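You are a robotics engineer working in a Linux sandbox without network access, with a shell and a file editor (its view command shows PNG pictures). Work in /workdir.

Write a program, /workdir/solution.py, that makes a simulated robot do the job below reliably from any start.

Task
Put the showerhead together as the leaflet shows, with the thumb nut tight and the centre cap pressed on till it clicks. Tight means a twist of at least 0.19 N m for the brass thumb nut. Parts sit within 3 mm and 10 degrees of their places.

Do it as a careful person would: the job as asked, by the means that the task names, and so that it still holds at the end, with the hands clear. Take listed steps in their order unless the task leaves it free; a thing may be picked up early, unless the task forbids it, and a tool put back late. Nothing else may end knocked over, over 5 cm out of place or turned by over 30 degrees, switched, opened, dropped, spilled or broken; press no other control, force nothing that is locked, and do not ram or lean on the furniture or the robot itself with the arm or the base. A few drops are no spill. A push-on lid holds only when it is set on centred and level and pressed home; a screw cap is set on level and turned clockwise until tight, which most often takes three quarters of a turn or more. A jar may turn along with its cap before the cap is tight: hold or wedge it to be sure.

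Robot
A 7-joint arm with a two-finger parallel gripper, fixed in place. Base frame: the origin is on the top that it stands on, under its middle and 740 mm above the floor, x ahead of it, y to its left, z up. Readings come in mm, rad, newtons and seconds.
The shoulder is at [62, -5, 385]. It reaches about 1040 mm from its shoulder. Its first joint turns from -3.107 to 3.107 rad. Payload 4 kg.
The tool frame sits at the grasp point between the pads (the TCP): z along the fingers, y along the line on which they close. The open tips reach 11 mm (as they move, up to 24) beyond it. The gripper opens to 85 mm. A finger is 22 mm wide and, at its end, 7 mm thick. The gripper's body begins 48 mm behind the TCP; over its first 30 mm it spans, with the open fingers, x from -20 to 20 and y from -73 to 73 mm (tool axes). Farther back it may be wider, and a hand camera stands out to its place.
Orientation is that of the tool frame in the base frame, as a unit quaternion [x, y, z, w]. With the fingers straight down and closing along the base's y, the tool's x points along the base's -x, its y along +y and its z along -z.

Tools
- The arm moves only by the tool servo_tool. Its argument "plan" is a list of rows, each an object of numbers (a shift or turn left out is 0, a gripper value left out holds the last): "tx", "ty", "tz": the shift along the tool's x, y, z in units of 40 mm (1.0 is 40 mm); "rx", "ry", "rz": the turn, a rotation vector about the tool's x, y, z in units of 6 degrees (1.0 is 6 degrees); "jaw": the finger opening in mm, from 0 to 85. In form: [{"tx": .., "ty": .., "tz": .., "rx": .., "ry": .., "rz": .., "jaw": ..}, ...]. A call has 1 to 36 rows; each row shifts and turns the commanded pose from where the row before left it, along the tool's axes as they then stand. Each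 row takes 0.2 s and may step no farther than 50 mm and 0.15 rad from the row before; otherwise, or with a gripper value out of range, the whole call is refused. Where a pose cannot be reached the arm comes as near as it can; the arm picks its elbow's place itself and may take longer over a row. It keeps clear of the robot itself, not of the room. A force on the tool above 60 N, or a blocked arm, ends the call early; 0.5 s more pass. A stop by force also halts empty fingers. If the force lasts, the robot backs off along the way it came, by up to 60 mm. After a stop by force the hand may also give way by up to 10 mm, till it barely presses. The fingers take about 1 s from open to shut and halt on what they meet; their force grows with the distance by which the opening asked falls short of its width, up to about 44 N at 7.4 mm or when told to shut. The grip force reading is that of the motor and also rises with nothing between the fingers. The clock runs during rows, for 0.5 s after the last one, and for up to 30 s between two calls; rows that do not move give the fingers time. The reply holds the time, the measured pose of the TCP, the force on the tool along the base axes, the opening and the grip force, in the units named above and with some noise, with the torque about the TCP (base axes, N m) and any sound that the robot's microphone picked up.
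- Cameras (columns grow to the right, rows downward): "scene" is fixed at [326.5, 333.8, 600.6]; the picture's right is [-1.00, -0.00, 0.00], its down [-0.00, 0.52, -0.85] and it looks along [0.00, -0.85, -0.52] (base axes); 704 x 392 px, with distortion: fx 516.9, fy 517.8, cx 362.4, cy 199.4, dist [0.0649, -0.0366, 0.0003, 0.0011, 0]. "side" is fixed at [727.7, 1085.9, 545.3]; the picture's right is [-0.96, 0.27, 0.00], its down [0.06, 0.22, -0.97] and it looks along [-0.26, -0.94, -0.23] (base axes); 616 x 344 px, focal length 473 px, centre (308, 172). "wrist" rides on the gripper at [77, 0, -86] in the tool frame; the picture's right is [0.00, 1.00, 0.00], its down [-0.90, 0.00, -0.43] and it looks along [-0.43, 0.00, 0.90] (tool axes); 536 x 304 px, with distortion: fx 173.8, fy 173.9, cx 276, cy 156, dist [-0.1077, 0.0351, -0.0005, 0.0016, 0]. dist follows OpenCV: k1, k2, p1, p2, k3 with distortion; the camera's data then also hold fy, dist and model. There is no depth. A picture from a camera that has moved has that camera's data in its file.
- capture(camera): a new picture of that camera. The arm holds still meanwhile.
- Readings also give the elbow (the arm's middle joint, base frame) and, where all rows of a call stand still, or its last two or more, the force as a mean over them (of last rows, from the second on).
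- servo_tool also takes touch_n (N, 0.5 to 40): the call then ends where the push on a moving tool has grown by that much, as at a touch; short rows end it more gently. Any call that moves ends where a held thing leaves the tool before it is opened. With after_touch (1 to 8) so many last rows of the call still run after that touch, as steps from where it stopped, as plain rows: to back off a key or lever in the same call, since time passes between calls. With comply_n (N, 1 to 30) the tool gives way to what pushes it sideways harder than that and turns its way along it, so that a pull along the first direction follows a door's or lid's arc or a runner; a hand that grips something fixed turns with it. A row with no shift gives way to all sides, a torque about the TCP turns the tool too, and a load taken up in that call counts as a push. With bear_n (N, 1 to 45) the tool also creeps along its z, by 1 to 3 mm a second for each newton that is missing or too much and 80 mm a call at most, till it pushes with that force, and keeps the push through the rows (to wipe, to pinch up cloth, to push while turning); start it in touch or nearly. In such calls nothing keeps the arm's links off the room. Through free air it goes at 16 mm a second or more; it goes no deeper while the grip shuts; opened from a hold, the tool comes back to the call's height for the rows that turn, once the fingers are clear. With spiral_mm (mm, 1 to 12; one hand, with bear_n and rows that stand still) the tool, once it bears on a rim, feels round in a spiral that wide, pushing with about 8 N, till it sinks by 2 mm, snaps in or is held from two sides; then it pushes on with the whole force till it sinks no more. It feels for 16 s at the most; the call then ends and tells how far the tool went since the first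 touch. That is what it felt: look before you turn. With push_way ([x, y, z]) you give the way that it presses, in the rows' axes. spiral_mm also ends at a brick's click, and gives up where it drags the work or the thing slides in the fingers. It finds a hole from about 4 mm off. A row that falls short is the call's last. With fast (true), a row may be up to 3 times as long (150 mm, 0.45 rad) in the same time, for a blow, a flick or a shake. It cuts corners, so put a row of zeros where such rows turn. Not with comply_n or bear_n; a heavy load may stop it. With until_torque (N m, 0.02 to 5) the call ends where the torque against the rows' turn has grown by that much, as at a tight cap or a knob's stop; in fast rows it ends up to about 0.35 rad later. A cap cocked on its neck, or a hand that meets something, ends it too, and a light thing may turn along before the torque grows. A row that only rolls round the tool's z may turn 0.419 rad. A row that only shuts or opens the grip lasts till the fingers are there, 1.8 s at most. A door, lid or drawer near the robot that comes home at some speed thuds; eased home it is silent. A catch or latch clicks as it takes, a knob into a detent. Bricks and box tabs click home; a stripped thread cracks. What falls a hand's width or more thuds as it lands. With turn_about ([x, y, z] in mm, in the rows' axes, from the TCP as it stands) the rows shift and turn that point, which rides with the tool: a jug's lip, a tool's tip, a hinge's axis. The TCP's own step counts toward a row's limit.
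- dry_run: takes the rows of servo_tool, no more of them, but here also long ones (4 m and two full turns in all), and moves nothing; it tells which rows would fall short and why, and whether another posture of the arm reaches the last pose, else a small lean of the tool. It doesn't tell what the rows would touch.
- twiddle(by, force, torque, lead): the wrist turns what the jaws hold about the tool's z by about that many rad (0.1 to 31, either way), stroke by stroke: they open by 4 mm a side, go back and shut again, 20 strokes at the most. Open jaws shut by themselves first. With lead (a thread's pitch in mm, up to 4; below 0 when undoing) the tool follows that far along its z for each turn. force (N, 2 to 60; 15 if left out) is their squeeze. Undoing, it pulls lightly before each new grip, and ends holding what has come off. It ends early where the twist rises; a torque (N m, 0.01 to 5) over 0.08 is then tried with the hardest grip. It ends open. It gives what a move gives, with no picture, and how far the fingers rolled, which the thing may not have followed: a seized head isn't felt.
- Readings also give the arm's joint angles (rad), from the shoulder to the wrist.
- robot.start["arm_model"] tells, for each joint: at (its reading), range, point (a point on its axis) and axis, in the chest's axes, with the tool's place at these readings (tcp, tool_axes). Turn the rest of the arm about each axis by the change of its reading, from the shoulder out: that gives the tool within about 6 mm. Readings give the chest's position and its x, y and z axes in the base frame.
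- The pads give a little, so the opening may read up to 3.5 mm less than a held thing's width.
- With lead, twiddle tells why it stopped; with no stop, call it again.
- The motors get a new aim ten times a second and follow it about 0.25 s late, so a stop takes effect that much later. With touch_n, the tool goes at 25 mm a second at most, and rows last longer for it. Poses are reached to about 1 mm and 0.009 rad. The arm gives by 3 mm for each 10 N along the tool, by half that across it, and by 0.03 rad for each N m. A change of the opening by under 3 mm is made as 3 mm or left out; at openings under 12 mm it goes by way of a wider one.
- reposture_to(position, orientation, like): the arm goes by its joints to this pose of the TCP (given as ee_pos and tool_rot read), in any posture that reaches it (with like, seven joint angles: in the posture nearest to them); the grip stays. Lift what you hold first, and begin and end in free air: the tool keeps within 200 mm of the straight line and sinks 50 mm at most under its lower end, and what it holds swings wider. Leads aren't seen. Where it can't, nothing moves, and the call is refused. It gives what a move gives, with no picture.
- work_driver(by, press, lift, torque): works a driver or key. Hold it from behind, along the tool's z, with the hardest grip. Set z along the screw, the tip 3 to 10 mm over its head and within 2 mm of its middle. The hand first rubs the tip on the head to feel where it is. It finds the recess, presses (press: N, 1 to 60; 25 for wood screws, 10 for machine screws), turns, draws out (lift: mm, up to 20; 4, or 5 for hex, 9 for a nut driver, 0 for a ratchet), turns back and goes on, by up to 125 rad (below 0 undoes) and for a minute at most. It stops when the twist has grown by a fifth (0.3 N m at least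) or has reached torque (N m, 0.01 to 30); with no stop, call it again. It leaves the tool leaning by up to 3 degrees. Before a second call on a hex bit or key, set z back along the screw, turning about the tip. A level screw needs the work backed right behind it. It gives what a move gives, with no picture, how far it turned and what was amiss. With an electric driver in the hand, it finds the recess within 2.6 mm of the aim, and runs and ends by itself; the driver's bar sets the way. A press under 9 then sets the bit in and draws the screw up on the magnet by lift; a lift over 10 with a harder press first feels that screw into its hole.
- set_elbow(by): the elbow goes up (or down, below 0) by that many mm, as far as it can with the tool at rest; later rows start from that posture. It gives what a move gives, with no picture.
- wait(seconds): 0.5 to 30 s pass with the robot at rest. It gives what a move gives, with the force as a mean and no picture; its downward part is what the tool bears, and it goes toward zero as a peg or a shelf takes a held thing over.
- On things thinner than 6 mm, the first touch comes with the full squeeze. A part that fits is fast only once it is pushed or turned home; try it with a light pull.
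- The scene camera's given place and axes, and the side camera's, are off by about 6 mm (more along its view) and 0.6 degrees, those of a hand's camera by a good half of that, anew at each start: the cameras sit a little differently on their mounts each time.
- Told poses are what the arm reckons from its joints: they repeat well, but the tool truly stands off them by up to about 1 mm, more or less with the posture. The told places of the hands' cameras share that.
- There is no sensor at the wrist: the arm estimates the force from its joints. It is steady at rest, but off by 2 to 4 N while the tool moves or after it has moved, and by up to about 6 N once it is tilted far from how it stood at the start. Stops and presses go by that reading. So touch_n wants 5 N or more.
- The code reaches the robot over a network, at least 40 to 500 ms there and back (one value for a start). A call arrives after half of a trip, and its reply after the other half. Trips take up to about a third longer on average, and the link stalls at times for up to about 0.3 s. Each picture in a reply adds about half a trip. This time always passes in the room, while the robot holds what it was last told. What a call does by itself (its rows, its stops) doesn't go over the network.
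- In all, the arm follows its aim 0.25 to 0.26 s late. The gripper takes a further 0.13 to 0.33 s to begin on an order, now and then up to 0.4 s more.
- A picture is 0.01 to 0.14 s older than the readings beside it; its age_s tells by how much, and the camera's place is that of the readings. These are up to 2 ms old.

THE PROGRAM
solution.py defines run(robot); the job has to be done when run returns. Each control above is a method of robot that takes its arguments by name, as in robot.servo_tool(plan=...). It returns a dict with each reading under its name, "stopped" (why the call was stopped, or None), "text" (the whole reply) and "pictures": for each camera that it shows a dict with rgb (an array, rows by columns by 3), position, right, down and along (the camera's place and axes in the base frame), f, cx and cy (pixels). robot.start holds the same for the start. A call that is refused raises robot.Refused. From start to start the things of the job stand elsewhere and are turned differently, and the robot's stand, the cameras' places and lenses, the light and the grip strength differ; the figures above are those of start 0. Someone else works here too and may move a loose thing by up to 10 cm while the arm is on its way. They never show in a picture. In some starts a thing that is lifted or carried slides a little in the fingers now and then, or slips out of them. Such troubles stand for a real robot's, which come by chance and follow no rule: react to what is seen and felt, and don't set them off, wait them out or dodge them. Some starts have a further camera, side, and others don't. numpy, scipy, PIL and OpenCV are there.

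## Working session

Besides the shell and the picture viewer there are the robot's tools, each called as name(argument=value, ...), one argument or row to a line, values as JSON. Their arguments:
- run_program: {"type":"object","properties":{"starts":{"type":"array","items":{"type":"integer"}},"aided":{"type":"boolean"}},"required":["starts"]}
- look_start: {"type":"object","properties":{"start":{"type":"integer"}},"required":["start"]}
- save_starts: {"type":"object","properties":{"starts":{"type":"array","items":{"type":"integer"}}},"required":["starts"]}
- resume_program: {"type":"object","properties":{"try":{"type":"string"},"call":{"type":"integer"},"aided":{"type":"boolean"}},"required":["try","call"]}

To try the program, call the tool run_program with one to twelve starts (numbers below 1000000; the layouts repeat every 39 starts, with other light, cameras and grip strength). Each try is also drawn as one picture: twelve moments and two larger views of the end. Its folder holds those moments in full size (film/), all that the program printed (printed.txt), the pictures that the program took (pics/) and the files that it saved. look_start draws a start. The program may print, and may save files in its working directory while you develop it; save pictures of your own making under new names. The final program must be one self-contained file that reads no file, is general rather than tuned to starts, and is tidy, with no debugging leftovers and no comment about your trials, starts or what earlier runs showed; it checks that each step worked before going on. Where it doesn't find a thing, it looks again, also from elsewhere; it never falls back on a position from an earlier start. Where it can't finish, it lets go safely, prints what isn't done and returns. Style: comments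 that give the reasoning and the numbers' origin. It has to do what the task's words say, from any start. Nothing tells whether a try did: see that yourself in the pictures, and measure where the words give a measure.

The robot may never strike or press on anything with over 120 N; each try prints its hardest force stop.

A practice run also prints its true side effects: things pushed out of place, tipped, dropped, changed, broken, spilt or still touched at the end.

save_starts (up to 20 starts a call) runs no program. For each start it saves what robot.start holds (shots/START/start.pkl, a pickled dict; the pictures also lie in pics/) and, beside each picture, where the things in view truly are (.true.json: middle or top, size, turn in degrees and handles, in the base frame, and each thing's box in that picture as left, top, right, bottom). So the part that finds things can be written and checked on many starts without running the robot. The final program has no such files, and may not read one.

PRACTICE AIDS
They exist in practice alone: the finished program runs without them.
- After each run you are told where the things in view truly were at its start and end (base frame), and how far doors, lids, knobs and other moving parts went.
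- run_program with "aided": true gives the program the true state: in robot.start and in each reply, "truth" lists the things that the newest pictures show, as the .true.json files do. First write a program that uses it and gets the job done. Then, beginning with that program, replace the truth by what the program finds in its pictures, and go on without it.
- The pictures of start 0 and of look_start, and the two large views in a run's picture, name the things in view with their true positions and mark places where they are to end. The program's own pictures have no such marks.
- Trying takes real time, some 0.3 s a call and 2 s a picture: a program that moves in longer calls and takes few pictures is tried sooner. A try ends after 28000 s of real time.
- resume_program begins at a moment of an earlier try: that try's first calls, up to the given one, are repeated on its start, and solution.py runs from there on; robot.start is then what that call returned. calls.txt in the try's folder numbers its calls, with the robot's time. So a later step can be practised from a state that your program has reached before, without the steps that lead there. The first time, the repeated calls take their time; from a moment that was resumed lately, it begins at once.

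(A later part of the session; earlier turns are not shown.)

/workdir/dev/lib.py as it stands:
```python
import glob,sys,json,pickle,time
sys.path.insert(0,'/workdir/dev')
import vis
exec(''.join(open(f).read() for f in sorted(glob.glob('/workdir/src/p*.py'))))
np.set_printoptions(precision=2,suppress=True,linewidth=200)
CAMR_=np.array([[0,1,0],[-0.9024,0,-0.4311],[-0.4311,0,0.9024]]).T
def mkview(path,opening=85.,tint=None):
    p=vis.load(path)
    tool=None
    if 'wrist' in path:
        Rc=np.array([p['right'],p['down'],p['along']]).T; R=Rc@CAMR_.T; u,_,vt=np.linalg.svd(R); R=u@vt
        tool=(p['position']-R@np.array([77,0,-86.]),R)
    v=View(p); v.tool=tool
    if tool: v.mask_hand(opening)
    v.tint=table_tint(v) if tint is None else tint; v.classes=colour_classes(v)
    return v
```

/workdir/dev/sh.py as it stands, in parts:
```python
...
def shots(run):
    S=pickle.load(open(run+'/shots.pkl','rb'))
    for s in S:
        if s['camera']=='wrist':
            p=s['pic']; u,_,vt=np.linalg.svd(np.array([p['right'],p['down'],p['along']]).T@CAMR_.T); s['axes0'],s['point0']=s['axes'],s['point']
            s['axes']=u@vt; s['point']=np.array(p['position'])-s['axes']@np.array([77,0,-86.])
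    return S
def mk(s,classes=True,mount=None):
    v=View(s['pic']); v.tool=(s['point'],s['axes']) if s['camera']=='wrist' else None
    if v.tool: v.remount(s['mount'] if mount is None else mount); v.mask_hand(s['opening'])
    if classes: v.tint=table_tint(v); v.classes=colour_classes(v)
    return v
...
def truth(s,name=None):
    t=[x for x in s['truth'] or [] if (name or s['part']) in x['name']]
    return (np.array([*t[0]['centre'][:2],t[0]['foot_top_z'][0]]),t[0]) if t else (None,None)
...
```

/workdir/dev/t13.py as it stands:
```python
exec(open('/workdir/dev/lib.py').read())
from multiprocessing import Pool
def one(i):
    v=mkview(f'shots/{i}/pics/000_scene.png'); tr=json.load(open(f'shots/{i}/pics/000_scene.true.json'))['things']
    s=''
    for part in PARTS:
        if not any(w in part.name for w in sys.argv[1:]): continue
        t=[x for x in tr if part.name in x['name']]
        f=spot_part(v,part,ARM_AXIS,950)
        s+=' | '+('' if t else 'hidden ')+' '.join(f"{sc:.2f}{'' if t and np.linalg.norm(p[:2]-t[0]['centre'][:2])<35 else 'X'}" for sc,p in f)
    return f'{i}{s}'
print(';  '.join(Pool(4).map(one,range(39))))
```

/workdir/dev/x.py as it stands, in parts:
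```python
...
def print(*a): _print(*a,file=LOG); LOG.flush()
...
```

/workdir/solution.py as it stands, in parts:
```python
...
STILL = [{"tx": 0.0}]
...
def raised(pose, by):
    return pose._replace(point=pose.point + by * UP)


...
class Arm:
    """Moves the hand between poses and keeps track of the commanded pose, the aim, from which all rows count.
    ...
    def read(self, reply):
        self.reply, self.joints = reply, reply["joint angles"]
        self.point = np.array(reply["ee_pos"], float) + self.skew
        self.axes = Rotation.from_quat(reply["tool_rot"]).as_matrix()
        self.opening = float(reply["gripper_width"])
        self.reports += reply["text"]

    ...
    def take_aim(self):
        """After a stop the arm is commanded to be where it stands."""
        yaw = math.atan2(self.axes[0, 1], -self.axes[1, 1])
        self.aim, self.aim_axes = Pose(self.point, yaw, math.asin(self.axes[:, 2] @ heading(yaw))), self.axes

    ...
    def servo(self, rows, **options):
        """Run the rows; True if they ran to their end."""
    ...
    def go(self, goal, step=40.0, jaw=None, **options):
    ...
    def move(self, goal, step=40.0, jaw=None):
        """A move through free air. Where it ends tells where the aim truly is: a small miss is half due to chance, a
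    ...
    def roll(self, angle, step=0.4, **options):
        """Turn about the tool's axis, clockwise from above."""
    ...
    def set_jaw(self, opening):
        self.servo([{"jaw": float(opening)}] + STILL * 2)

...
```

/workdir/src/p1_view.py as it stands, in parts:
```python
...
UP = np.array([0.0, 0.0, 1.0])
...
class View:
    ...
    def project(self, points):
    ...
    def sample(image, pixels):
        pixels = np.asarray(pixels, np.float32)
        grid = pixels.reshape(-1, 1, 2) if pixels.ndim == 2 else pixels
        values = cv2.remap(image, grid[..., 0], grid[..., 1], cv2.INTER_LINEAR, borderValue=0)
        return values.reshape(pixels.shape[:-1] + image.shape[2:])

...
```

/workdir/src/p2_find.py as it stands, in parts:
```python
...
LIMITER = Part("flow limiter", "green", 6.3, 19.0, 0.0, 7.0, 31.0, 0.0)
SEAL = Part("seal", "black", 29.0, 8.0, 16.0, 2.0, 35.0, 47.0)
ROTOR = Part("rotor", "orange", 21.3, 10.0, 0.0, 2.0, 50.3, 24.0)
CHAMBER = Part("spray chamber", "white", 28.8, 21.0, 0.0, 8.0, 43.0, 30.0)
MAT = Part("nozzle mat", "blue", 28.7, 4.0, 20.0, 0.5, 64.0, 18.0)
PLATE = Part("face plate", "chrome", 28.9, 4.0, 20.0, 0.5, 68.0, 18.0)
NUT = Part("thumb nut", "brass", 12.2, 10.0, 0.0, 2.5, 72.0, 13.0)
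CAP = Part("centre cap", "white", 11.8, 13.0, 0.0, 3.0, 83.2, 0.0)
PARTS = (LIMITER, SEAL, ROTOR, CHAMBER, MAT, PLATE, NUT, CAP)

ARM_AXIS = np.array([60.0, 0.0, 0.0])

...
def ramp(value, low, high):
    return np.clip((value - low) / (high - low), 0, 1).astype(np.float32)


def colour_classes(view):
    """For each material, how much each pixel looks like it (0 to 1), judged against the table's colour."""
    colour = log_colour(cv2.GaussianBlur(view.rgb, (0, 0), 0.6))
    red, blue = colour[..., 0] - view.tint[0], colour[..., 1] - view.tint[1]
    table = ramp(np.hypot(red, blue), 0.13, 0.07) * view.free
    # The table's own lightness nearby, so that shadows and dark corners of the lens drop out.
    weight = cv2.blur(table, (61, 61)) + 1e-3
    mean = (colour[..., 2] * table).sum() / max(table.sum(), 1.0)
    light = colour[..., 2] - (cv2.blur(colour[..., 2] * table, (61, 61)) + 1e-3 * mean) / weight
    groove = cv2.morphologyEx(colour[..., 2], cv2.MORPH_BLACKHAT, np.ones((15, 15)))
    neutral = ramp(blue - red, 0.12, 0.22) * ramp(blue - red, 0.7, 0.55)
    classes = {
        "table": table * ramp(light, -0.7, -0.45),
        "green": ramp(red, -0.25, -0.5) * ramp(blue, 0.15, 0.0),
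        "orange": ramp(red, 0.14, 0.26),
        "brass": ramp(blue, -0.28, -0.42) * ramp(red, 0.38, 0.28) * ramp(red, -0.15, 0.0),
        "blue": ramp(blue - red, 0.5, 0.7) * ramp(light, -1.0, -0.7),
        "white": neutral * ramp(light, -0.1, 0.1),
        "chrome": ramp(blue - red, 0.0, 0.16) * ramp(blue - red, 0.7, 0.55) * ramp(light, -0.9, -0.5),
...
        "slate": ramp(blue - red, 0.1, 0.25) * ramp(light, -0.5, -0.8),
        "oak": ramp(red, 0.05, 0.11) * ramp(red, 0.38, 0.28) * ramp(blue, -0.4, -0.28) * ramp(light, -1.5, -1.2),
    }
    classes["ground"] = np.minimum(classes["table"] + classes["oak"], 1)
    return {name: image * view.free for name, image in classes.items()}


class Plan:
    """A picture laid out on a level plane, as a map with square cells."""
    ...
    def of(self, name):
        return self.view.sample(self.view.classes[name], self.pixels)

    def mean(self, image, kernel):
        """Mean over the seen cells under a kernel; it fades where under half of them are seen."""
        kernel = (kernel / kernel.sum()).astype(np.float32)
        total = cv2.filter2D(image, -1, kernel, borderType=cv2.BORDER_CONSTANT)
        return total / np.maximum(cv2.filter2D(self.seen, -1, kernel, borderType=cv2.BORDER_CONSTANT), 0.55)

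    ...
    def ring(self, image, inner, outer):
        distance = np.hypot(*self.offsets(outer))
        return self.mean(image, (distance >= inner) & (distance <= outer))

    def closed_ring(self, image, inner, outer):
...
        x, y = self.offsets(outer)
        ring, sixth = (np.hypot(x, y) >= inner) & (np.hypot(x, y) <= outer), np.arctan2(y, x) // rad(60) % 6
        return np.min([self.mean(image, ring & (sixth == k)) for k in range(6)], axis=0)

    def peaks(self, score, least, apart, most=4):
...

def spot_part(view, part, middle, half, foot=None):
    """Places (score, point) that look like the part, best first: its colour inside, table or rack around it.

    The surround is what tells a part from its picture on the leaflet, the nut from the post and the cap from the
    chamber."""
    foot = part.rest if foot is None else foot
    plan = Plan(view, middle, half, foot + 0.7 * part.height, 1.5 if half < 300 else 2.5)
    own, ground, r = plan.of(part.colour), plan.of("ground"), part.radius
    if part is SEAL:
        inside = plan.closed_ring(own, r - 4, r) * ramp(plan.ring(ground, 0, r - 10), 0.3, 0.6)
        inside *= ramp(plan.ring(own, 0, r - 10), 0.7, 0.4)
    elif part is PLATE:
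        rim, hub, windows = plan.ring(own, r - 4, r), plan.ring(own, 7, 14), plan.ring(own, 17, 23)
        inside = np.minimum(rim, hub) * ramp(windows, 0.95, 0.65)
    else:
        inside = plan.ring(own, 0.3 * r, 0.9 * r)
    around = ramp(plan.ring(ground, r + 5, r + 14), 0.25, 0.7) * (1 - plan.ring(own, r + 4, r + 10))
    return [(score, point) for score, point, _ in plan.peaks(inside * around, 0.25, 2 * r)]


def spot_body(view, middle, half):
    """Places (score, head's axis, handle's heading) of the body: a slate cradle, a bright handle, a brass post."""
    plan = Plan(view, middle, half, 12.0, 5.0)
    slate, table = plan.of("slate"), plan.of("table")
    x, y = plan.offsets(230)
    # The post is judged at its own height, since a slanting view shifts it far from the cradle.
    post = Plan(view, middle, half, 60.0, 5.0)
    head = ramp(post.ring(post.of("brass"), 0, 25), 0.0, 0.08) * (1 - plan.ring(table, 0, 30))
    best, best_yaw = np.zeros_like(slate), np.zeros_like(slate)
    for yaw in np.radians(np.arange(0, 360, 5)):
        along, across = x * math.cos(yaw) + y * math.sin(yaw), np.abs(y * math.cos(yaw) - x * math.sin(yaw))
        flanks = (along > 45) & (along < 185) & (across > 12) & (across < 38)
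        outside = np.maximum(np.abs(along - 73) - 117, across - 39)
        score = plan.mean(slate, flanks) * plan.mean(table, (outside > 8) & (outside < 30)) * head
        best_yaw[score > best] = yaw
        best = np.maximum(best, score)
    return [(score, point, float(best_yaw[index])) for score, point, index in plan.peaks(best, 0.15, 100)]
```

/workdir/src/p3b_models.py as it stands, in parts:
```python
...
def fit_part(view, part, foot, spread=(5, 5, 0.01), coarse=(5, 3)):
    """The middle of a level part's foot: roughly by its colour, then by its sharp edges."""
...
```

View /workdir/dev/a.png

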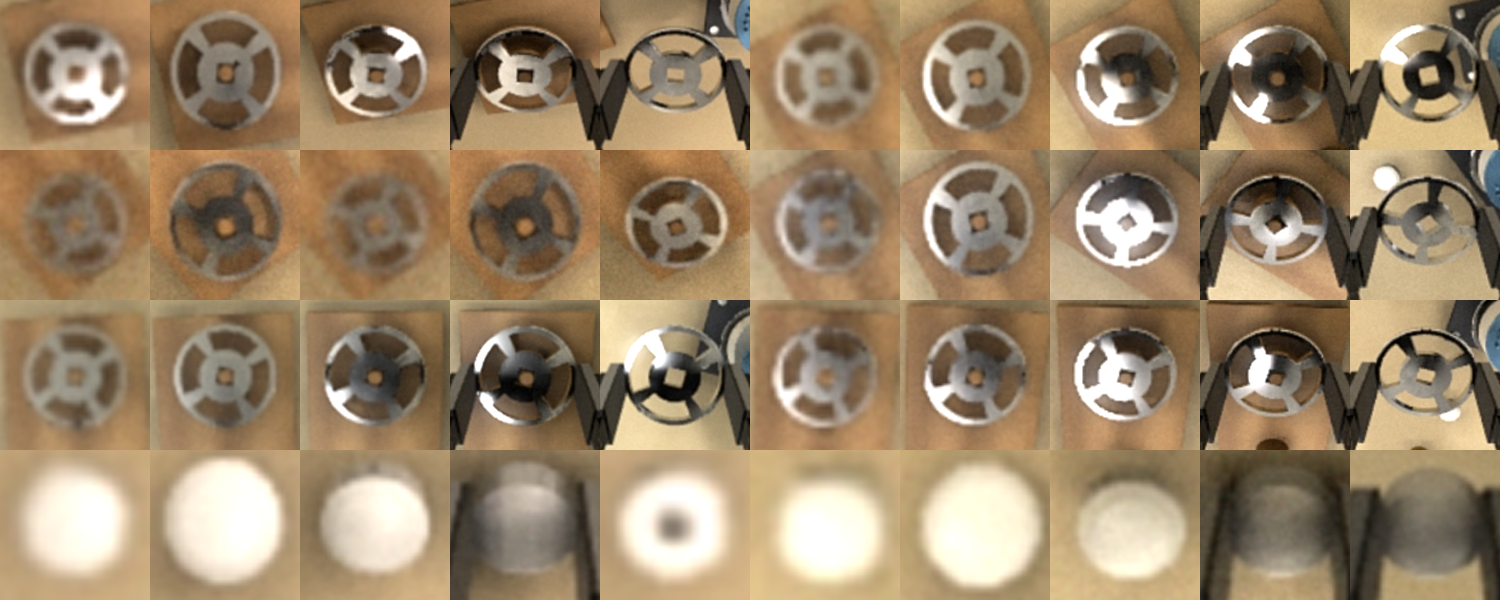

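```bash
cd /workdir && cat src/p*.py > solution.py && cat >> solution.py <<'E'

def run(robot):
    np.set_printoptions(precision=2, suppress=True)
    a=Arm(robot)
    def say(t): print(t,a.point,a.reply['wrist_force'],a.reply['wrist_torque'],a.reply['gripper_force'],a.reply['stopped'])
    say('start')
    for k in range(5):
        a.go(raised(a.aim,-2),step=1); a.servo(STILL*2); say(f'down{k}')
    t=robot.capture(camera='wrist')['truth']; print([(x['name'],x['centre'],x['yaw'],x['tilt'],x['foot_top_z']) for x in t if 'mat' in x['name'] or 'cham' in x['name']])
    a.go(raised(a.aim,18),step=3); say('up')
    for k in range(9):
        a.go(raised(a.aim,-2),step=1); a.servo(STILL*2); say(f'down{k}')
E
```

```text
(no output)
```

resume_program(
  try="runs/023_start13",
  call=141,
  aided=true,
)

```text
start 13: the program ran to its end; ended at 255 s after 30 calls; force stops 0; side effects: hs nozzles is still touched; picture: runs/024_start13/film.png
truly, at the start (base frame, mm): green flow limiter middle [737.0, 129.0, 10.0], turned -39.0 degrees; black seal middle [383.0, 323.0, 20.0], turned -14.0 degrees; orange rotor middle [457.0, 229.0, 5.0], turned -60.0 degrees; white spray chamber middle [823.0, 408.0, 11.0], turned -22.0 degrees; blue nozzle mat middle [307.0, 342.0, 25.0], turned 6.0 degrees; chrome face plate middle [231.0, 361.0, 22.0], turned -29.0 degrees; brass thumb nut middle [566.0, 393.0, 5.0], turned -119.0 degrees; white centre cap middle [666.0, 168.0, 7.0], turned 131.0 degrees
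truly, at the end (base frame, mm): green flow limiter middle [559.0, 262.0, 41.0], turned 8.0 degrees; black seal middle [551.0, 250.0, 39.0], turned 15.0 degrees; white spray chamber middle [550.0, 249.0, 53.0], turned -27.0 degrees; blue nozzle mat middle [550.0, 250.0, 69.0], turned -37.0 degrees; chrome face plate middle [231.0, 361.0, 22.0], turned -29.0 degrees; brass thumb nut middle [566.0, 393.0, 5.0], turned -119.0 degrees; white centre cap middle [666.0, 168.0, 7.0], turned 131.0 degrees; oak peg board middle [307.0, 342.0, 13.0], turned -14.0 degrees; leaflet middle [486.0, 557.0, 133.0], turned -3.0 degrees
start [550.8 250.4  89.5] [0.8, 0.6, 1.7] [-0.07, 0.35, -0.06] 20.7 stopped in row 11: the force on the tool changed by as much as was asked; the commanded pose now lies on the row's line, as far along as the tool got
down0 [550.8 250.3  89.3] [-0.1, -0.1, 5.1] [-0.08, 0.37, -0.03] 21.1 None
down1 [550.6 250.2  89.1] [-1.5, -0.7, 8.6] [-0.11, 0.42, -0.03] 20.2 None
down2 [550.2 250.4  84. ] [0.1, -1.1, 2.6] [-0.05, 0.23, -0.13] 21.1 None
down3 [550.2 250.4  83.9] [-0.7, -1.1, 5.5] [-0.05, 0.2, -0.12] 21.2 None
down4 [550.2 250.4  83.9] [-3.0, -2.9, 9.9] [-0.06, 0.23, -0.14] 20.8 None
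[('white spray chamber', [550.0, 249.0, 53.0], -27.0, 0, [43.0, 64.0]), ('blue nozzle mat', [550.0, 250.0, 69.0], -37.0, 1, [64.0, 73.0])]
up [551.1 250.8  98.3] [0.6, 0.5, -0.2] [-0.05, 0.08, -0.15] 20.6 None
down0 [550.9 250.7  95.7] [1.9, 1.0, 0.5] [-0.07, 0.12, -0.12] 20.5 None
down1 [551.1 250.9  93.7] [2.1, 1.4, 0.6] [-0.04, 0.18, 0.02] 20.7 None
down2 [550.9 250.6  91.4] [2.2, 1.8, 1.1] [-0.17, 0.12, -0.09] 21.0 None
down3 [550.8 250.5  89.7] [1.7, 1.2, 2.3] [-0.21, 0.11, -0.06] 21.0 None
down4 [550.7 250.2  89.3] [0.7, 0.5, 4.9] [-0.22, 0.15, -0.06] 21.1 None
down5 [550.4 250.   89.1] [-0.7, 0.0, 8.5] [-0.23, 0.18, -0.04] 21.1 None
down6 [550.6 250.4  84. ] [0.5, -0.8, 2.2] [-0.07, 0.27, 0.0] 21.0 None
down7 [550.5 250.4  83.9] [-0.6, -1.3, 5.2] [-0.09, 0.3, 0.0] 20.7 None
down8 [550.5 250.4  83.8] [-0.9, -1.0, 8.2] [-0.08, 0.33, -0.01] 20.8 None
```

```bash
cd /workdir && grep -n -A5 "> screw_down" runs/023_start9/log.txt | head -7 | cut -c1-130; cat src/p*.py > solution.py && cat >> solution.py <<'E'

def run(robot):
    np.set_printoptions(precision=2, suppress=True)
    a=Arm(robot)
    def say(t): print(t,a.point,'Tz',a.reply['wrist_torque'][2],'w',a.opening,'g',a.reply['gripper_force'],'J7 %.2f'%a.joints[6],(a.reply['stopped'] or '')[:40])
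    say('start'); a.set_jaw(38); home=a.aim
    for th in (0.05,0.08,0.12,0.16):
        a.roll(1.5,step=0.1,until_torque=th); say(f'air {th}'); a.move(home); say('  back')
    a.roll(1.8); 
    for k in range(3):
        a.read(robot.twiddle(by=31.0,force=15.0,torque=0.25,lead=1.25)); a.take_aim(); say('twiddle')
        print([x for x in a.reply['text'].split('\n') if x.split(':')[0] not in ('ee_pos', 'tool_rot', 'wrist_force', 'wrist_torque', 'gripper_width', 'gripper_force', 'joint angles', 'elbow', 'chest position', 'chest axes')])
        t=robot.capture(camera='wrist')['truth']; print([(x['centre'],x['yaw']) for x in t if 'nut' in x['name']])
    a.move(home._replace(yaw=home.yaw-0.8)); home=a.aim
    a.set_jaw(0); say('shut')
    for k in range(8):
        a.roll(0.08,step=0.04); say('step')
    a.set_jaw(38); say('open')
    t=robot.capture(camera='wrist')['truth']; print([(x['centre'],x['yaw']) for x in t if 'nut' in x['name']])
    for k in range(2):
        a.move(home); a.set_jaw(0); a.roll(1.5,step=0.1); say('slip'); a.set_jaw(38); say('open')
        t=robot.capture(camera='wrist')['truth']; print([(x['centre'],x['yaw']) for x in t if 'nut' in x['name']])
E
```

```text
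509: > screw_down 
510-  #238 t334 servo16 [ 283.02 -355.87  130.73] F [ 0.9 -0.1  0.1] Tz -0.06 w 39.3 g 0.0 J3 -0.96 J7 1.00 e637  
511-  #239 t335 servo1 [ 283.32 -354.77  100.43] F [ 2.7  1.1 -0.3] Tz 0.02 w 39.3 g 0.2 J3 -0.89 J7 0.95 e622  
512-  #240 t338 servo3 [ 283.32 -354.87  100.63] F [2.8 1.  0. ] Tz 0.0 w 25.7 g 19.9 J3 -0.89 J7 0.95 e622  
513-  #241 t338 servo1 [ 283.32 -354.87  100.63] F [2.5 1.5 2.3] Tz 0.01 w 25.7 g 19.6 J3 -0.89 J7 0.95 e622  
514-  #242 t342 servo10 [ 282.32 -354.87   98.93] F [-0.8 -0.1  0.5] Tz -0.03 w 25.2 g 19.1 J3 0.30 J7 -1.50 e689 {'until_torque':
--
```

resume_program(
  try="runs/023_start9",
  call=240,
  aided=true,
)

```text
start 9: the program ran to its end; ended at 583 s after 45 calls; force stops 0; side effects: none; picture: runs/025_start9/film.png
truly, at the start (base frame, mm): green flow limiter middle [204.0, -230.0, 10.0], turned -110.0 degrees; black seal middle [370.0, -511.0, 20.0], turned 157.0 degrees; orange rotor middle [191.0, -482.0, 5.0], turned 76.0 degrees; white spray chamber middle [108.0, -176.0, 11.0], turned 10.0 degrees; blue nozzle mat middle [441.0, -542.0, 25.0], turned 177.0 degrees; chrome face plate middle [513.0, -572.0, 22.0], turned 142.0 degrees; brass thumb nut middle [90.0, -305.0, 5.0], turned 159.0 degrees; white centre cap middle [309.0, -248.0, 7.0], turned -152.0 degrees; oak peg board middle [441.0, -542.0, 13.0], turned 157.0 degrees; leaflet middle [-21.0, -572.0, 133.0], turned 147.0 degrees
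truly, at the end (base frame, mm): green flow limiter middle [268.0, -356.0, 41.0], turned -155.0 degrees; black seal middle [283.0, -353.0, 39.0], turned -80.0 degrees; orange rotor middle [283.0, -354.0, 55.0], turned 113.0 degrees; white spray chamber middle [283.0, -354.0, 53.0], turned 22.0 degrees; blue nozzle mat middle [283.0, -353.0, 68.0], turned -175.0 degrees; chrome face plate middle [283.0, -354.0, 70.0], turned -172.0 degrees; brass thumb nut middle [283.0, -353.0, 80.0], turned 86.0 degrees; white centre cap middle [309.0, -248.0, 7.0], turned -152.0 degrees; oak peg board middle [441.0, -541.0, 13.0], turned 157.0 degrees; leaflet middle [-21.0, -572.0, 133.0], turned 147.0 degrees
start [ 283.6 -353.9  100.9] Tz 0.0 w 25.7 g 19.9 J7 0.95 
air 0.05 [ 283.4 -354.7  100.5] Tz -0.09 w 37.6 g 0.0 J7 -0.30 
  back [ 282.5 -354.8  100.5] Tz -0.07 w 37.6 g 0.1 J7 0.95 
air 0.08 [ 282.7 -354.9  100. ] Tz -0.06 w 37.6 g 0.0 J7 -0.30 
  back [ 283.5 -353.8  100.7] Tz -0.09 w 37.6 g 0.0 J7 0.95 
air 0.12 [ 283.5 -354.   100.9] Tz -0.17 w 37.6 g 0.0 J7 -0.31 
  back [ 284.1 -353.5  100.3] Tz -0.05 w 37.6 g 0.0 J7 0.95 
air 0.16 [ 283.8 -353.8  100.3] Tz -0.07 w 37.6 g 0.0 J7 -0.31 
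  back [ 283.3 -354.5  100.8] Tz -0.08 w 37.6 g 0.1 J7 0.94 
twiddle [ 283.2 -353.6   96.5] Tz -0.18 w 38.4 g 0.0 J7 -1.31 
['time: 440.0', 'mean force: [1.14, 0.49, -0.52]', 'fingers rolled: 15.813', 'strokes: 7']
[([283.0, -353.0, 81.0], 20.0)]
twiddle [ 282.5 -354.6   96.9] Tz -0.08 w 38.4 g 0.0 J7 -3.08 
['time: 502.4', 'mean force: [2.27, 1.08, -0.67]', 'fingers rolled: 5.934', 'strokes: 7']
[([283.0, -353.0, 80.0], -17.0)]
twiddle [ 282.5 -354.6   96.9] Tz -0.09 w 25.2 g 20.9 J7 -3.08 the arm has no room for the strokes
['time: 537.2', 'fingers rolled: 0.035', 'strokes: 5', 'stopped: the arm has no room for the strokes']
[([283.0, -353.0, 80.0], -17.0)]
shut [ 282.9 -353.6  101.2] Tz -0.08 w 25.2 g 20.8 J7 2.18 
step [ 283.  -353.7  101.8] Tz -0.07 w 25.2 g 20.7 J7 2.11 
step [ 283.2 -353.7  102.3] Tz -0.05 w 25.2 g 20.5 J7 2.03 
step [ 283.2 -353.4  102.3] Tz -0.05 w 25.2 g 20.9 J7 1.95 
step [ 283.4 -353.4  102.6] Tz -0.04 w 25.2 g 20.6 J7 1.87 
step [ 283.5 -353.3  102.8] Tz 0.03 w 25.2 g 20.6 J7 1.80 
step [ 283.6 -353.7  103. ] Tz -0.07 w 25.2 g 20.5 J7 1.72 
step [ 283.7 -353.7  103.1] Tz -0.03 w 25.2 g 20.8 J7 1.64 
step [ 283.7 -353.8  103.2] Tz -0.05 w 25.2 g 21.1 J7 1.57 
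open [ 283.6 -353.8  103.1] Tz -0.09 w 38.4 g 0.0 J7 1.57 
[([283.0, -353.0, 81.0], -104.0)]
slip [ 283.3 -353.6  100.4] Tz -0.06 w 25.2 g 20.8 J7 0.74 
open [ 283.2 -353.7  101.3] Tz -0.09 w 38.4 g 0.1 J7 0.74 
[([283.0, -353.0, 80.0], 172.0)]
slip [ 283.2 -353.4  101.3] Tz -0.12 w 25.2 g 20.7 J7 0.74 
open [ 283.2 -354.1  101.5] Tz -0.13 w 38.4 g 0.2 J7 0.74 
[([283.0, -353.0, 80.0], 86.0)]
```

```bash
cd /workdir && python3 - <<'E'
s=open('src/p2_find.py').read()
s=s.replace("""        "chrome": ramp(blue - red, 0.0, 0.16) * ramp(blue - red, 0.7, 0.55) * ramp(light, -0.9, -0.5),
""","""        "chrome": ramp(blue - red, -0.4, 0.4) * ramp(blue - red, 0.75, 0.6),
""")
a=s.index("def spot_part"); b=s.index("def spot_body")
s=s[:a]+'''def spot_part(view, part, middle, half, dropped=False):
    """Places (score, point) that look like the part, best first: its colour inside, table or rack around it.

    The surround is what tells a part from its picture on the leaflet, the nut from the post and the cap from the
    chamber. A dropped part may also lie on the cradle, and one of a bright colour anywhere."""
    plan = Plan(view, middle, half, (0.0 if dropped else part.rest) + 0.7 * part.height, 1.5 if half < 300 else 2.5)
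    own, ground, r = plan.of(part.colour), plan.of("ground"), part.radius
    beside = plan.ring(own, r + 4, r + 10)
    if part is SEAL:
        inside = plan.closed_ring(own, r - 4, r) * ramp(plan.ring(own, 0, r - 10), 0.7, 0.4) * (1 - beside)
        inside *= 1.0 if dropped else ramp(plan.ring(ground, 0, r - 10), 0.3, 0.6)
    elif part is PLATE:
        # Chrome is dark or dazzling by turns, but its rim and hub are always greyer than the wood beside them.
        hub = plan.ring(own, 7, 14)
        inside = ramp(plan.closed_ring(own, r - 4, r) - beside, -0.12, 0.1) * ramp(hub - beside, 0.1, 0.3)
        inside *= ramp(hub - plan.ring(own, 17, 23), 0.0, 0.12) * ramp(hub, 0.5, 0.65)
    else:
        inside = plan.ring(own, 0.3 * r, 0.9 * r) * (1 - beside)
    around = ramp(plan.ring(np.minimum(ground + dropped * plan.of("slate"), 1), r + 5, r + 14), 0.25, 0.7)
    if dropped and part in BRIGHT:
        around = 0.5 + around / 2
    return [(score, point) for score, point, _ in plan.peaks(inside * around, 0.25, 2 * r)]


'''+s[b:]
s=s.replace("""PARTS = (LIMITER, SEAL, ROTOR, CHAMBER, MAT, PLATE, NUT, CAP)
""","""PARTS = (LIMITER, SEAL, ROTOR, CHAMBER, MAT, PLATE, NUT, CAP)
BRIGHT = (LIMITER, ROTOR, MAT)
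""")
open('src/p2_find.py','w').write(s)
E
python3 dev/t13.py plate; cat > dev/t15.py <<'E'
exec(open('/workdir/dev/sh.py').read())
p=[x for x in PARTS if sys.argv[1] in x.name][0]
for run in sys.argv[2:]:
    out=[]
    for s in shots(run):
        if s['camera']=='wrist' and s['part']==p.name and s['stack'][-1:]==['locate']:
            T,t=truth(s); v=mk(s); f=spot_part(v,p,s['point'],290)
            o=('H ' if s['point'][2]>200 else 'L ')+' '.join(f"{sc:.2f}{'' if T is not None and np.linalg.norm(q[:2]-T[:2])<12 else 'X'}" for sc,q in f)
            if s['point'][2]<200 and T is not None:
                g=fit_part(v,p,T+[1.5,-1,0],(10,10,.01)); o+=f' fit{(g.values-T)[:2].round(1)} s{g.share:.2f}'
            out.append(o)
    print(run[-8:],' | '.join(out))
E
python3 dev/t15.py plate runs/023_start* runs/019_start4 runs/020_start0
python3 - <<'E'
exec(open('/workdir/dev/sh.py').read())
P=[]
for run in ['023_start13','023_start25','023_start9','020_start0']:
    s=[s for s in shots('runs/'+run) if s['part']=='face plate' and s['stack'][-1:]==['locate'] and s['point'][2]<200][-1]
    v=mk(s,False); f=fit_part(v,PLATE,truth(s)[0]).values
    R=np.arange(2,34,.5); a=np.radians(np.arange(0,360,3)); pts=f+UP*4+R[:,None,None]*np.stack([np.cos(a),np.sin(a),0*a],-1)
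    pr=np.median(v.sample(v.rgb,v.project(pts))[...,2],axis=1); d=np.gradient(pr); P.append(d)
P=np.mean(P,0); print([(r,round(x,1)) for r,x,a,b in zip(R[1:],P[1:],P,P[2:]) if abs(x)>2 and abs(x)>=max(abs(a),abs(b))])
E
```

```text
0 | 1.00 0.54X 0.33X 0.31X;  1 | 1.00 0.43X;  2 | 1.00 0.47X 0.27X;  3 | 1.00 0.51X;  4 | 1.00 0.48X;  5 | 1.00 0.51X;  6 | 1.00 0.37X;  7 | 1.00 0.52X 0.37X;  8 | 1.00 0.61X;  9 | 1.00 0.42X;  10 | 1.00 0.47X;  11 | 1.00 0.50X;  12 | 1.00 0.39X 0.34X 0.26X;  13 | 1.00 0.50X 0.36X;  14 | 1.00 0.44X;  15 | 1.00 0.53X 0.31X;  16 | 1.00 0.43X 0.29X;  17 | 1.00 0.50X;  18 | 1.00 0.48X 0.26X;  19 | 1.00 0.46X;  20 | 1.00 0.51X 0.30X;  21 | 1.00 0.48X 0.25X;  22 | 1.00 0.39X;  23 | 1.00 0.56X 0.29X;  24 | 1.00 0.48X 0.26X;  25 | 1.00 0.50X 0.37X;  26 | 1.00 0.46X;  27 | 1.00 0.50X 0.31X;  28 | 1.00 0.29X 0.26X;  29 | 1.00 0.44X;  30 | 1.00 0.50X;  31 | 1.00 0.51X 0.32X;  32 | 1.00 0.40X 0.25X;  33 | 1.00 0.43X 0.25X;  34 | 1.00 0.49X 0.26X;  35 | 1.00 0.45X;  36 | 1.00 0.46X 0.26X;  37 | 1.00 0.51X 0.33X;  38 | 1.00 0.43X
_start13 H 1.00 0.39X | L 1.00 fit[0.7 0.8] s0.93
_start25 H 1.00 0.26X | L 1.00 0.45X fit[-1.4  0.8] s0.88
_start37 H 1.00 | L 1.00 fit[-0.3 -0.1] s0.60 | H 0.41X | H 1.00 | L 1.00 fit[-0.2  0.2] s0.68
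3_start9 H 1.00 0.27X | L 1.00 fit[-0.4 -2.5] s0.85
9_start4 H 1.00 | L 1.00 fit[-0.1  0.6] s0.90
0_start0 H 1.00 0.33X | L 1.00 fit[-0.3  0.3] s0.67
[(np.float64(3.0), np.float32(-3.1)), (np.float64(5.5), np.float32(9.2)), (np.float64(15.0), np.float32(-9.2)), (np.float64(25.0), np.float32(11.2)), (np.float64(29.0), np.float32(-7.2))]
```

```bash
cd /workdir && wc -l src/* && cat src/p1_view.py src/p2_find.py
```

```text
  102 src/p1_view.py
  152 src/p2_find.py
  105 src/p3_fit.py
  105 src/p3b_models.py
  183 src/p4_arm.py
  103 src/p5_plan.py
  353 src/p6_job.py
 1103 total
import math
from collections import namedtuple

import cv2
import numpy as np
from scipy.optimize import least_squares
from scipy.spatial.transform import Rotation

UP = np.array([0.0, 0.0, 1.0])
rad = math.radians


class Trouble(Exception):
    """A step that cannot be done."""


class Miss(Trouble):
    """An attempt that failed and may be made again."""


def heading(angle):
    return np.array([math.cos(angle), math.sin(angle), 0.0])


def turn(vector):
    return Rotation.from_rotvec(vector).as_matrix()


def wrap(angle, period=2 * math.pi):
    return (angle + period / 2) % period - period / 2


def at_height(point, z):
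    return np.array([point[0], point[1], z], float)


def tip_reach(opening):
    """How far the finger tips stand beyond the TCP: they swing on 57 mm links, 11 mm when open, 24 when shut."""
    return math.sqrt(57.1 ** 2 - (opening / 2 - 5.4) ** 2) - 32.7


def box_corners(xs, ys, zs):
    return np.array([[x, y, z] for x in xs for y in ys for z in zs], float)


class View:
    """A picture with its camera; for the wrist camera also the tool's pose and the pixels that the hand hides."""

    def __init__(self, picture):
        self.rgb = np.asarray(picture["rgb"], np.float32)
        self.focal = np.array([picture["f"], picture.get("fy", picture["f"])], float)
        self.centre = np.array([picture["cx"], picture["cy"]], float)
        self.dist = np.array(picture.get("dist", np.zeros(5)), float)
        self.told_position = np.array(picture["position"], float)
        u, _, vt = np.linalg.svd(np.array([picture["right"], picture["down"], picture["along"]], float).T)
        self.told_axes = u @ vt
        self.remount(np.zeros(6))
        self.free = np.ones(self.rgb.shape[:2], np.float32)
        self.tool, self.tint, self.classes = None, None, None

    def remount(self, mount):
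        """Correct the told camera by a shift (mm) and a turn (rad), both in the camera's own axes."""
        self.position = self.told_position + self.told_axes @ mount[:3]
        self.axes = self.told_axes @ turn(mount[3:])

    def project(self, points):
        c = (np.asarray(points, float) - self.position) @ self.axes
        depth = np.maximum(c[..., 2], 1e-3)
        x, y = c[..., 0] / depth, c[..., 1] / depth
        k1, k2, p1, p2, k3 = self.dist
        r2 = x * x + y * y
        # The lens polynomial folds back outside the picture, so it is frozen there.
        q = np.minimum(r2, 4.0 if self.tool else 1.0)
        gain = 1 + q * (k1 + q * (k2 + q * k3))
        x, y = np.clip(x, -5, 5), np.clip(y, -5, 5)
        xd = x * gain + 2 * p1 * x * y + p2 * (q + 2 * x * x)
        yd = y * gain + p1 * (q + 2 * y * y) + 2 * p2 * x * y
        return np.stack([xd, yd], -1) * self.focal + self.centre

    def mask_hand(self, opening):
        """Mark what pads, links and palm cover, from boxes a little larger than they are."""
        origin, axes = self.tool
        half, tip = opening / 2, tip_reach(opening)
        boxes = [box_corners((-38, 38), (-42, 42), (-90, -62))]
        for side in (-1, 1):
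            boxes.append(box_corners((-12, 12), (side * (half - 0.7), side * (half + 9)), (tip - 40, tip + 1)))
            boxes.append(box_corners((-15, 15), (side * (half + 5), side * (half + 18)), (tip - 40, tip - 18)))
            boxes.append(np.vstack([box_corners((-21, 21), (side * (half + 1), side * (half + 32)), (tip - 38,)),
                                    box_corners((-21, 21), (side * 4, side * 75), (-75,))]))
        for box in boxes:
            outline = cv2.convexHull(self.project(origin + box @ axes.T).astype(np.float32))
            cv2.fillConvexPoly(self.free, np.round(outline).astype(np.int32), 0.0)

    @staticmethod
    def sample(image, pixels):
        pixels = np.asarray(pixels, np.float32)
        grid = pixels.reshape(-1, 1, 2) if pixels.ndim == 2 else pixels
        values = cv2.remap(image, grid[..., 0], grid[..., 1], cv2.INTER_LINEAR, borderValue=0)
        return values.reshape(pixels.shape[:-1] + image.shape[2:])

    def shows(self, pixels):
        return self.sample(self.free, pixels) > 0.99


# Sizes in mm, measured in close pictures and by touch. rest: height of the foot where the part is laid out. depth: how
# far above its foot the finger tips end. seat: height of its foot in the finished showerhead. feel: the opening at
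# which both tips, astride the post, come down on its top.
Part = namedtuple("Part", "name colour radius height rest depth seat feel")
LIMITER = Part("flow limiter", "green", 6.3, 19.0, 0.0, 7.0, 31.0, 0.0)
SEAL = Part("seal", "black", 29.0, 8.0, 16.0, 2.0, 35.0, 47.0)
ROTOR = Part("rotor", "orange", 21.3, 10.0, 0.0, 2.0, 50.3, 24.0)
CHAMBER = Part("spray chamber", "white", 28.8, 21.0, 0.0, 8.0, 43.0, 30.0)
MAT = Part("nozzle mat", "blue", 28.7, 4.0, 20.0, 0.5, 64.0, 18.0)
PLATE = Part("face plate", "chrome", 28.9, 4.0, 20.0, 0.5, 68.0, 18.0)
NUT = Part("thumb nut", "brass", 12.2, 10.0, 0.0, 2.5, 72.0, 13.0)
CAP = Part("centre cap", "white", 11.8, 13.0, 0.0, 3.0, 83.2, 0.0)
PARTS = (LIMITER, SEAL, ROTOR, CHAMBER, MAT, PLATE, NUT, CAP)
BRIGHT = (LIMITER, ROTOR, MAT)

ARM_AXIS = np.array([60.0, 0.0, 0.0])


def log_colour(rgb):
    """Redness, blueness and lightness as logarithms: a colour cast or a dimmer lamp only adds a constant."""
    logs = np.log(rgb + 4)
    return np.stack([logs[..., 0] - logs[..., 1], logs[..., 2] - logs[..., 1], np.log(rgb.mean(-1) + 4)], -1)


def table_tint(view):
    """Redness and blueness of the table: the warmest of the colours that cover much of the picture."""
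    colour = log_colour(cv2.blur(view.rgb, (5, 5)))[view.free > 0]
    colour = colour[colour[:, 2] > 3.8]
    counts, reds, blues = np.histogram2d(colour[:, 0], colour[:, 1], 60, [(-0.15, 0.45), (-0.65, -0.05)])
    counts = cv2.GaussianBlur(counts, (0, 0), 1.5)
    i, j = np.nonzero((counts == cv2.dilate(counts, np.ones((5, 5)))) & (counts > 0.12 * counts.max()))
    best = np.argmax(reds[i] - blues[j])
    return np.array([reds[i[best]], blues[j[best]]]) + 0.005


def ramp(value, low, high):
    return np.clip((value - low) / (high - low), 0, 1).astype(np.float32)


def colour_classes(view):
    """For each material, how much each pixel looks like it (0 to 1), judged against the table's colour."""
    colour = log_colour(cv2.GaussianBlur(view.rgb, (0, 0), 0.6))
    red, blue = colour[..., 0] - view.tint[0], colour[..., 1] - view.tint[1]
    table = ramp(np.hypot(red, blue), 0.13, 0.07) * view.free
    # The table's own lightness nearby, so that shadows and dark corners of the lens drop out.
    weight = cv2.blur(table, (61, 61)) + 1e-3
    mean = (colour[..., 2] * table).sum() / max(table.sum(), 1.0)
    light = colour[..., 2] - (cv2.blur(colour[..., 2] * table, (61, 61)) + 1e-3 * mean) / weight
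    groove = cv2.morphologyEx(colour[..., 2], cv2.MORPH_BLACKHAT, np.ones((15, 15)))
    neutral = ramp(blue - red, 0.12, 0.22) * ramp(blue - red, 0.7, 0.55)
    classes = {
        "table": table * ramp(light, -0.7, -0.45),
        "green": ramp(red, -0.25, -0.5) * ramp(blue, 0.15, 0.0),
        "orange": ramp(red, 0.14, 0.26),
        "brass": ramp(blue, -0.28, -0.42) * ramp(red, 0.38, 0.28) * ramp(red, -0.15, 0.0),
        "blue": ramp(blue - red, 0.5, 0.7) * ramp(light, -1.0, -0.7),
        "white": neutral * ramp(light, -0.1, 0.1),
        "chrome": ramp(blue - red, -0.4, 0.4) * ramp(blue - red, 0.75, 0.6),
        "black": ramp(light, -0.4, -0.7) * ramp(groove, 0.15, 0.35),
        "slate": ramp(blue - red, 0.1, 0.25) * ramp(light, -0.5, -0.8),
        "oak": ramp(red, 0.05, 0.11) * ramp(red, 0.38, 0.28) * ramp(blue, -0.4, -0.28) * ramp(light, -1.5, -1.2),
    }
    classes["ground"] = np.minimum(classes["table"] + classes["oak"], 1)
    return {name: image * view.free for name, image in classes.items()}


class Plan:
    """A picture laid out on a level plane, as a map with square cells."""

    def __init__(self, view, middle, half, z, cell):
        steps = np.arange(-half, half + 0.01, cell)
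        x, y = np.meshgrid(middle[0] + steps, middle[1] + steps)
        self.points = np.stack([x, y, np.full_like(x, z)], -1)
        self.pixels = view.project(self.points)
        self.view, self.cell = view, cell
        self.seen = view.sample(view.free, self.pixels)

    def of(self, name):
        return self.view.sample(self.view.classes[name], self.pixels)

    def mean(self, image, kernel):
        """Mean over the seen cells under a kernel; it fades where under half of them are seen."""
        kernel = (kernel / kernel.sum()).astype(np.float32)
        total = cv2.filter2D(image, -1, kernel, borderType=cv2.BORDER_CONSTANT)
        return total / np.maximum(cv2.filter2D(self.seen, -1, kernel, borderType=cv2.BORDER_CONSTANT), 0.55)

    def offsets(self, half):
        steps = np.arange(-int(half / self.cell) - 1, int(half / self.cell) + 2) * self.cell
        return np.meshgrid(steps, steps)

    def ring(self, image, inner, outer):
        distance = np.hypot(*self.offsets(outer))
        return self.mean(image, (distance >= inner) & (distance <= outer))

    def closed_ring(self, image, inner, outer):
        """The mean over a ring's weakest sixth."""
        x, y = self.offsets(outer)
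        ring, sixth = (np.hypot(x, y) >= inner) & (np.hypot(x, y) <= outer), np.arctan2(y, x) // rad(60) % 6
        return np.min([self.mean(image, ring & (sixth == k)) for k in range(6)], axis=0)

    def peaks(self, score, least, apart, most=4):
        score, found = score.copy(), []
        while len(found) < most and score.max() >= least:
            index = np.unravel_index(np.argmax(score), score.shape)
            found.append((float(score[index]), self.points[index].copy(), index))
            score[np.linalg.norm(self.points - self.points[index], axis=-1) < apart] = 0
        return found


def spot_part(view, part, middle, half, dropped=False):
    """Places (score, point) that look like the part, best first: its colour inside, table or rack around it.

    The surround is what tells a part from its picture on the leaflet, the nut from the post and the cap from the
    chamber. A dropped part may also lie on the cradle, and one of a bright colour anywhere."""
    plan = Plan(view, middle, half, (0.0 if dropped else part.rest) + 0.7 * part.height, 1.5 if half < 300 else 2.5)
    own, ground, r = plan.of(part.colour), plan.of("ground"), part.radius
    beside = plan.ring(own, r + 4, r + 10)
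    if part is SEAL:
        inside = plan.closed_ring(own, r - 4, r) * ramp(plan.ring(own, 0, r - 10), 0.7, 0.4) * (1 - beside)
        inside *= 1.0 if dropped else ramp(plan.ring(ground, 0, r - 10), 0.3, 0.6)
    elif part is PLATE:
        # Chrome is dark or dazzling by turns, but its rim and hub are always greyer than the wood beside them.
        hub = plan.ring(own, 7, 14)
        inside = ramp(plan.closed_ring(own, r - 4, r) - beside, -0.12, 0.1) * ramp(hub - beside, 0.1, 0.3)
        inside *= ramp(hub - plan.ring(own, 17, 23), 0.0, 0.12) * ramp(hub, 0.5, 0.65)
    else:
        inside = plan.ring(own, 0.3 * r, 0.9 * r) * (1 - beside)
    around = ramp(plan.ring(np.minimum(ground + dropped * plan.of("slate"), 1), r + 5, r + 14), 0.25, 0.7)
    if dropped and part in BRIGHT:
        around = 0.5 + around / 2
    return [(score, point) for score, point, _ in plan.peaks(inside * around, 0.25, 2 * r)]


def spot_body(view, middle, half):
    """Places (score, head's axis, handle's heading) of the body: a slate cradle, a bright handle, a brass post."""
    plan = Plan(view, middle, half, 12.0, 5.0)
    slate, table = plan.of("slate"), plan.of("table")
    x, y = plan.offsets(230)
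    # The post is judged at its own height, since a slanting view shifts it far from the cradle.
    post = Plan(view, middle, half, 60.0, 5.0)
    head = ramp(post.ring(post.of("brass"), 0, 25), 0.0, 0.08) * (1 - plan.ring(table, 0, 30))
    best, best_yaw = np.zeros_like(slate), np.zeros_like(slate)
    for yaw in np.radians(np.arange(0, 360, 5)):
        along, across = x * math.cos(yaw) + y * math.sin(yaw), np.abs(y * math.cos(yaw) - x * math.sin(yaw))
        flanks = (along > 45) & (along < 185) & (across > 12) & (across < 38)
        outside = np.maximum(np.abs(along - 73) - 117, across - 39)
        score = plan.mean(slate, flanks) * plan.mean(table, (outside > 8) & (outside < 30)) * head
        best_yaw[score > best] = yaw
        best = np.maximum(best, score)
    return [(score, point, float(best_yaw[index])) for score, point, index in plan.peaks(best, 0.15, 100)]
```

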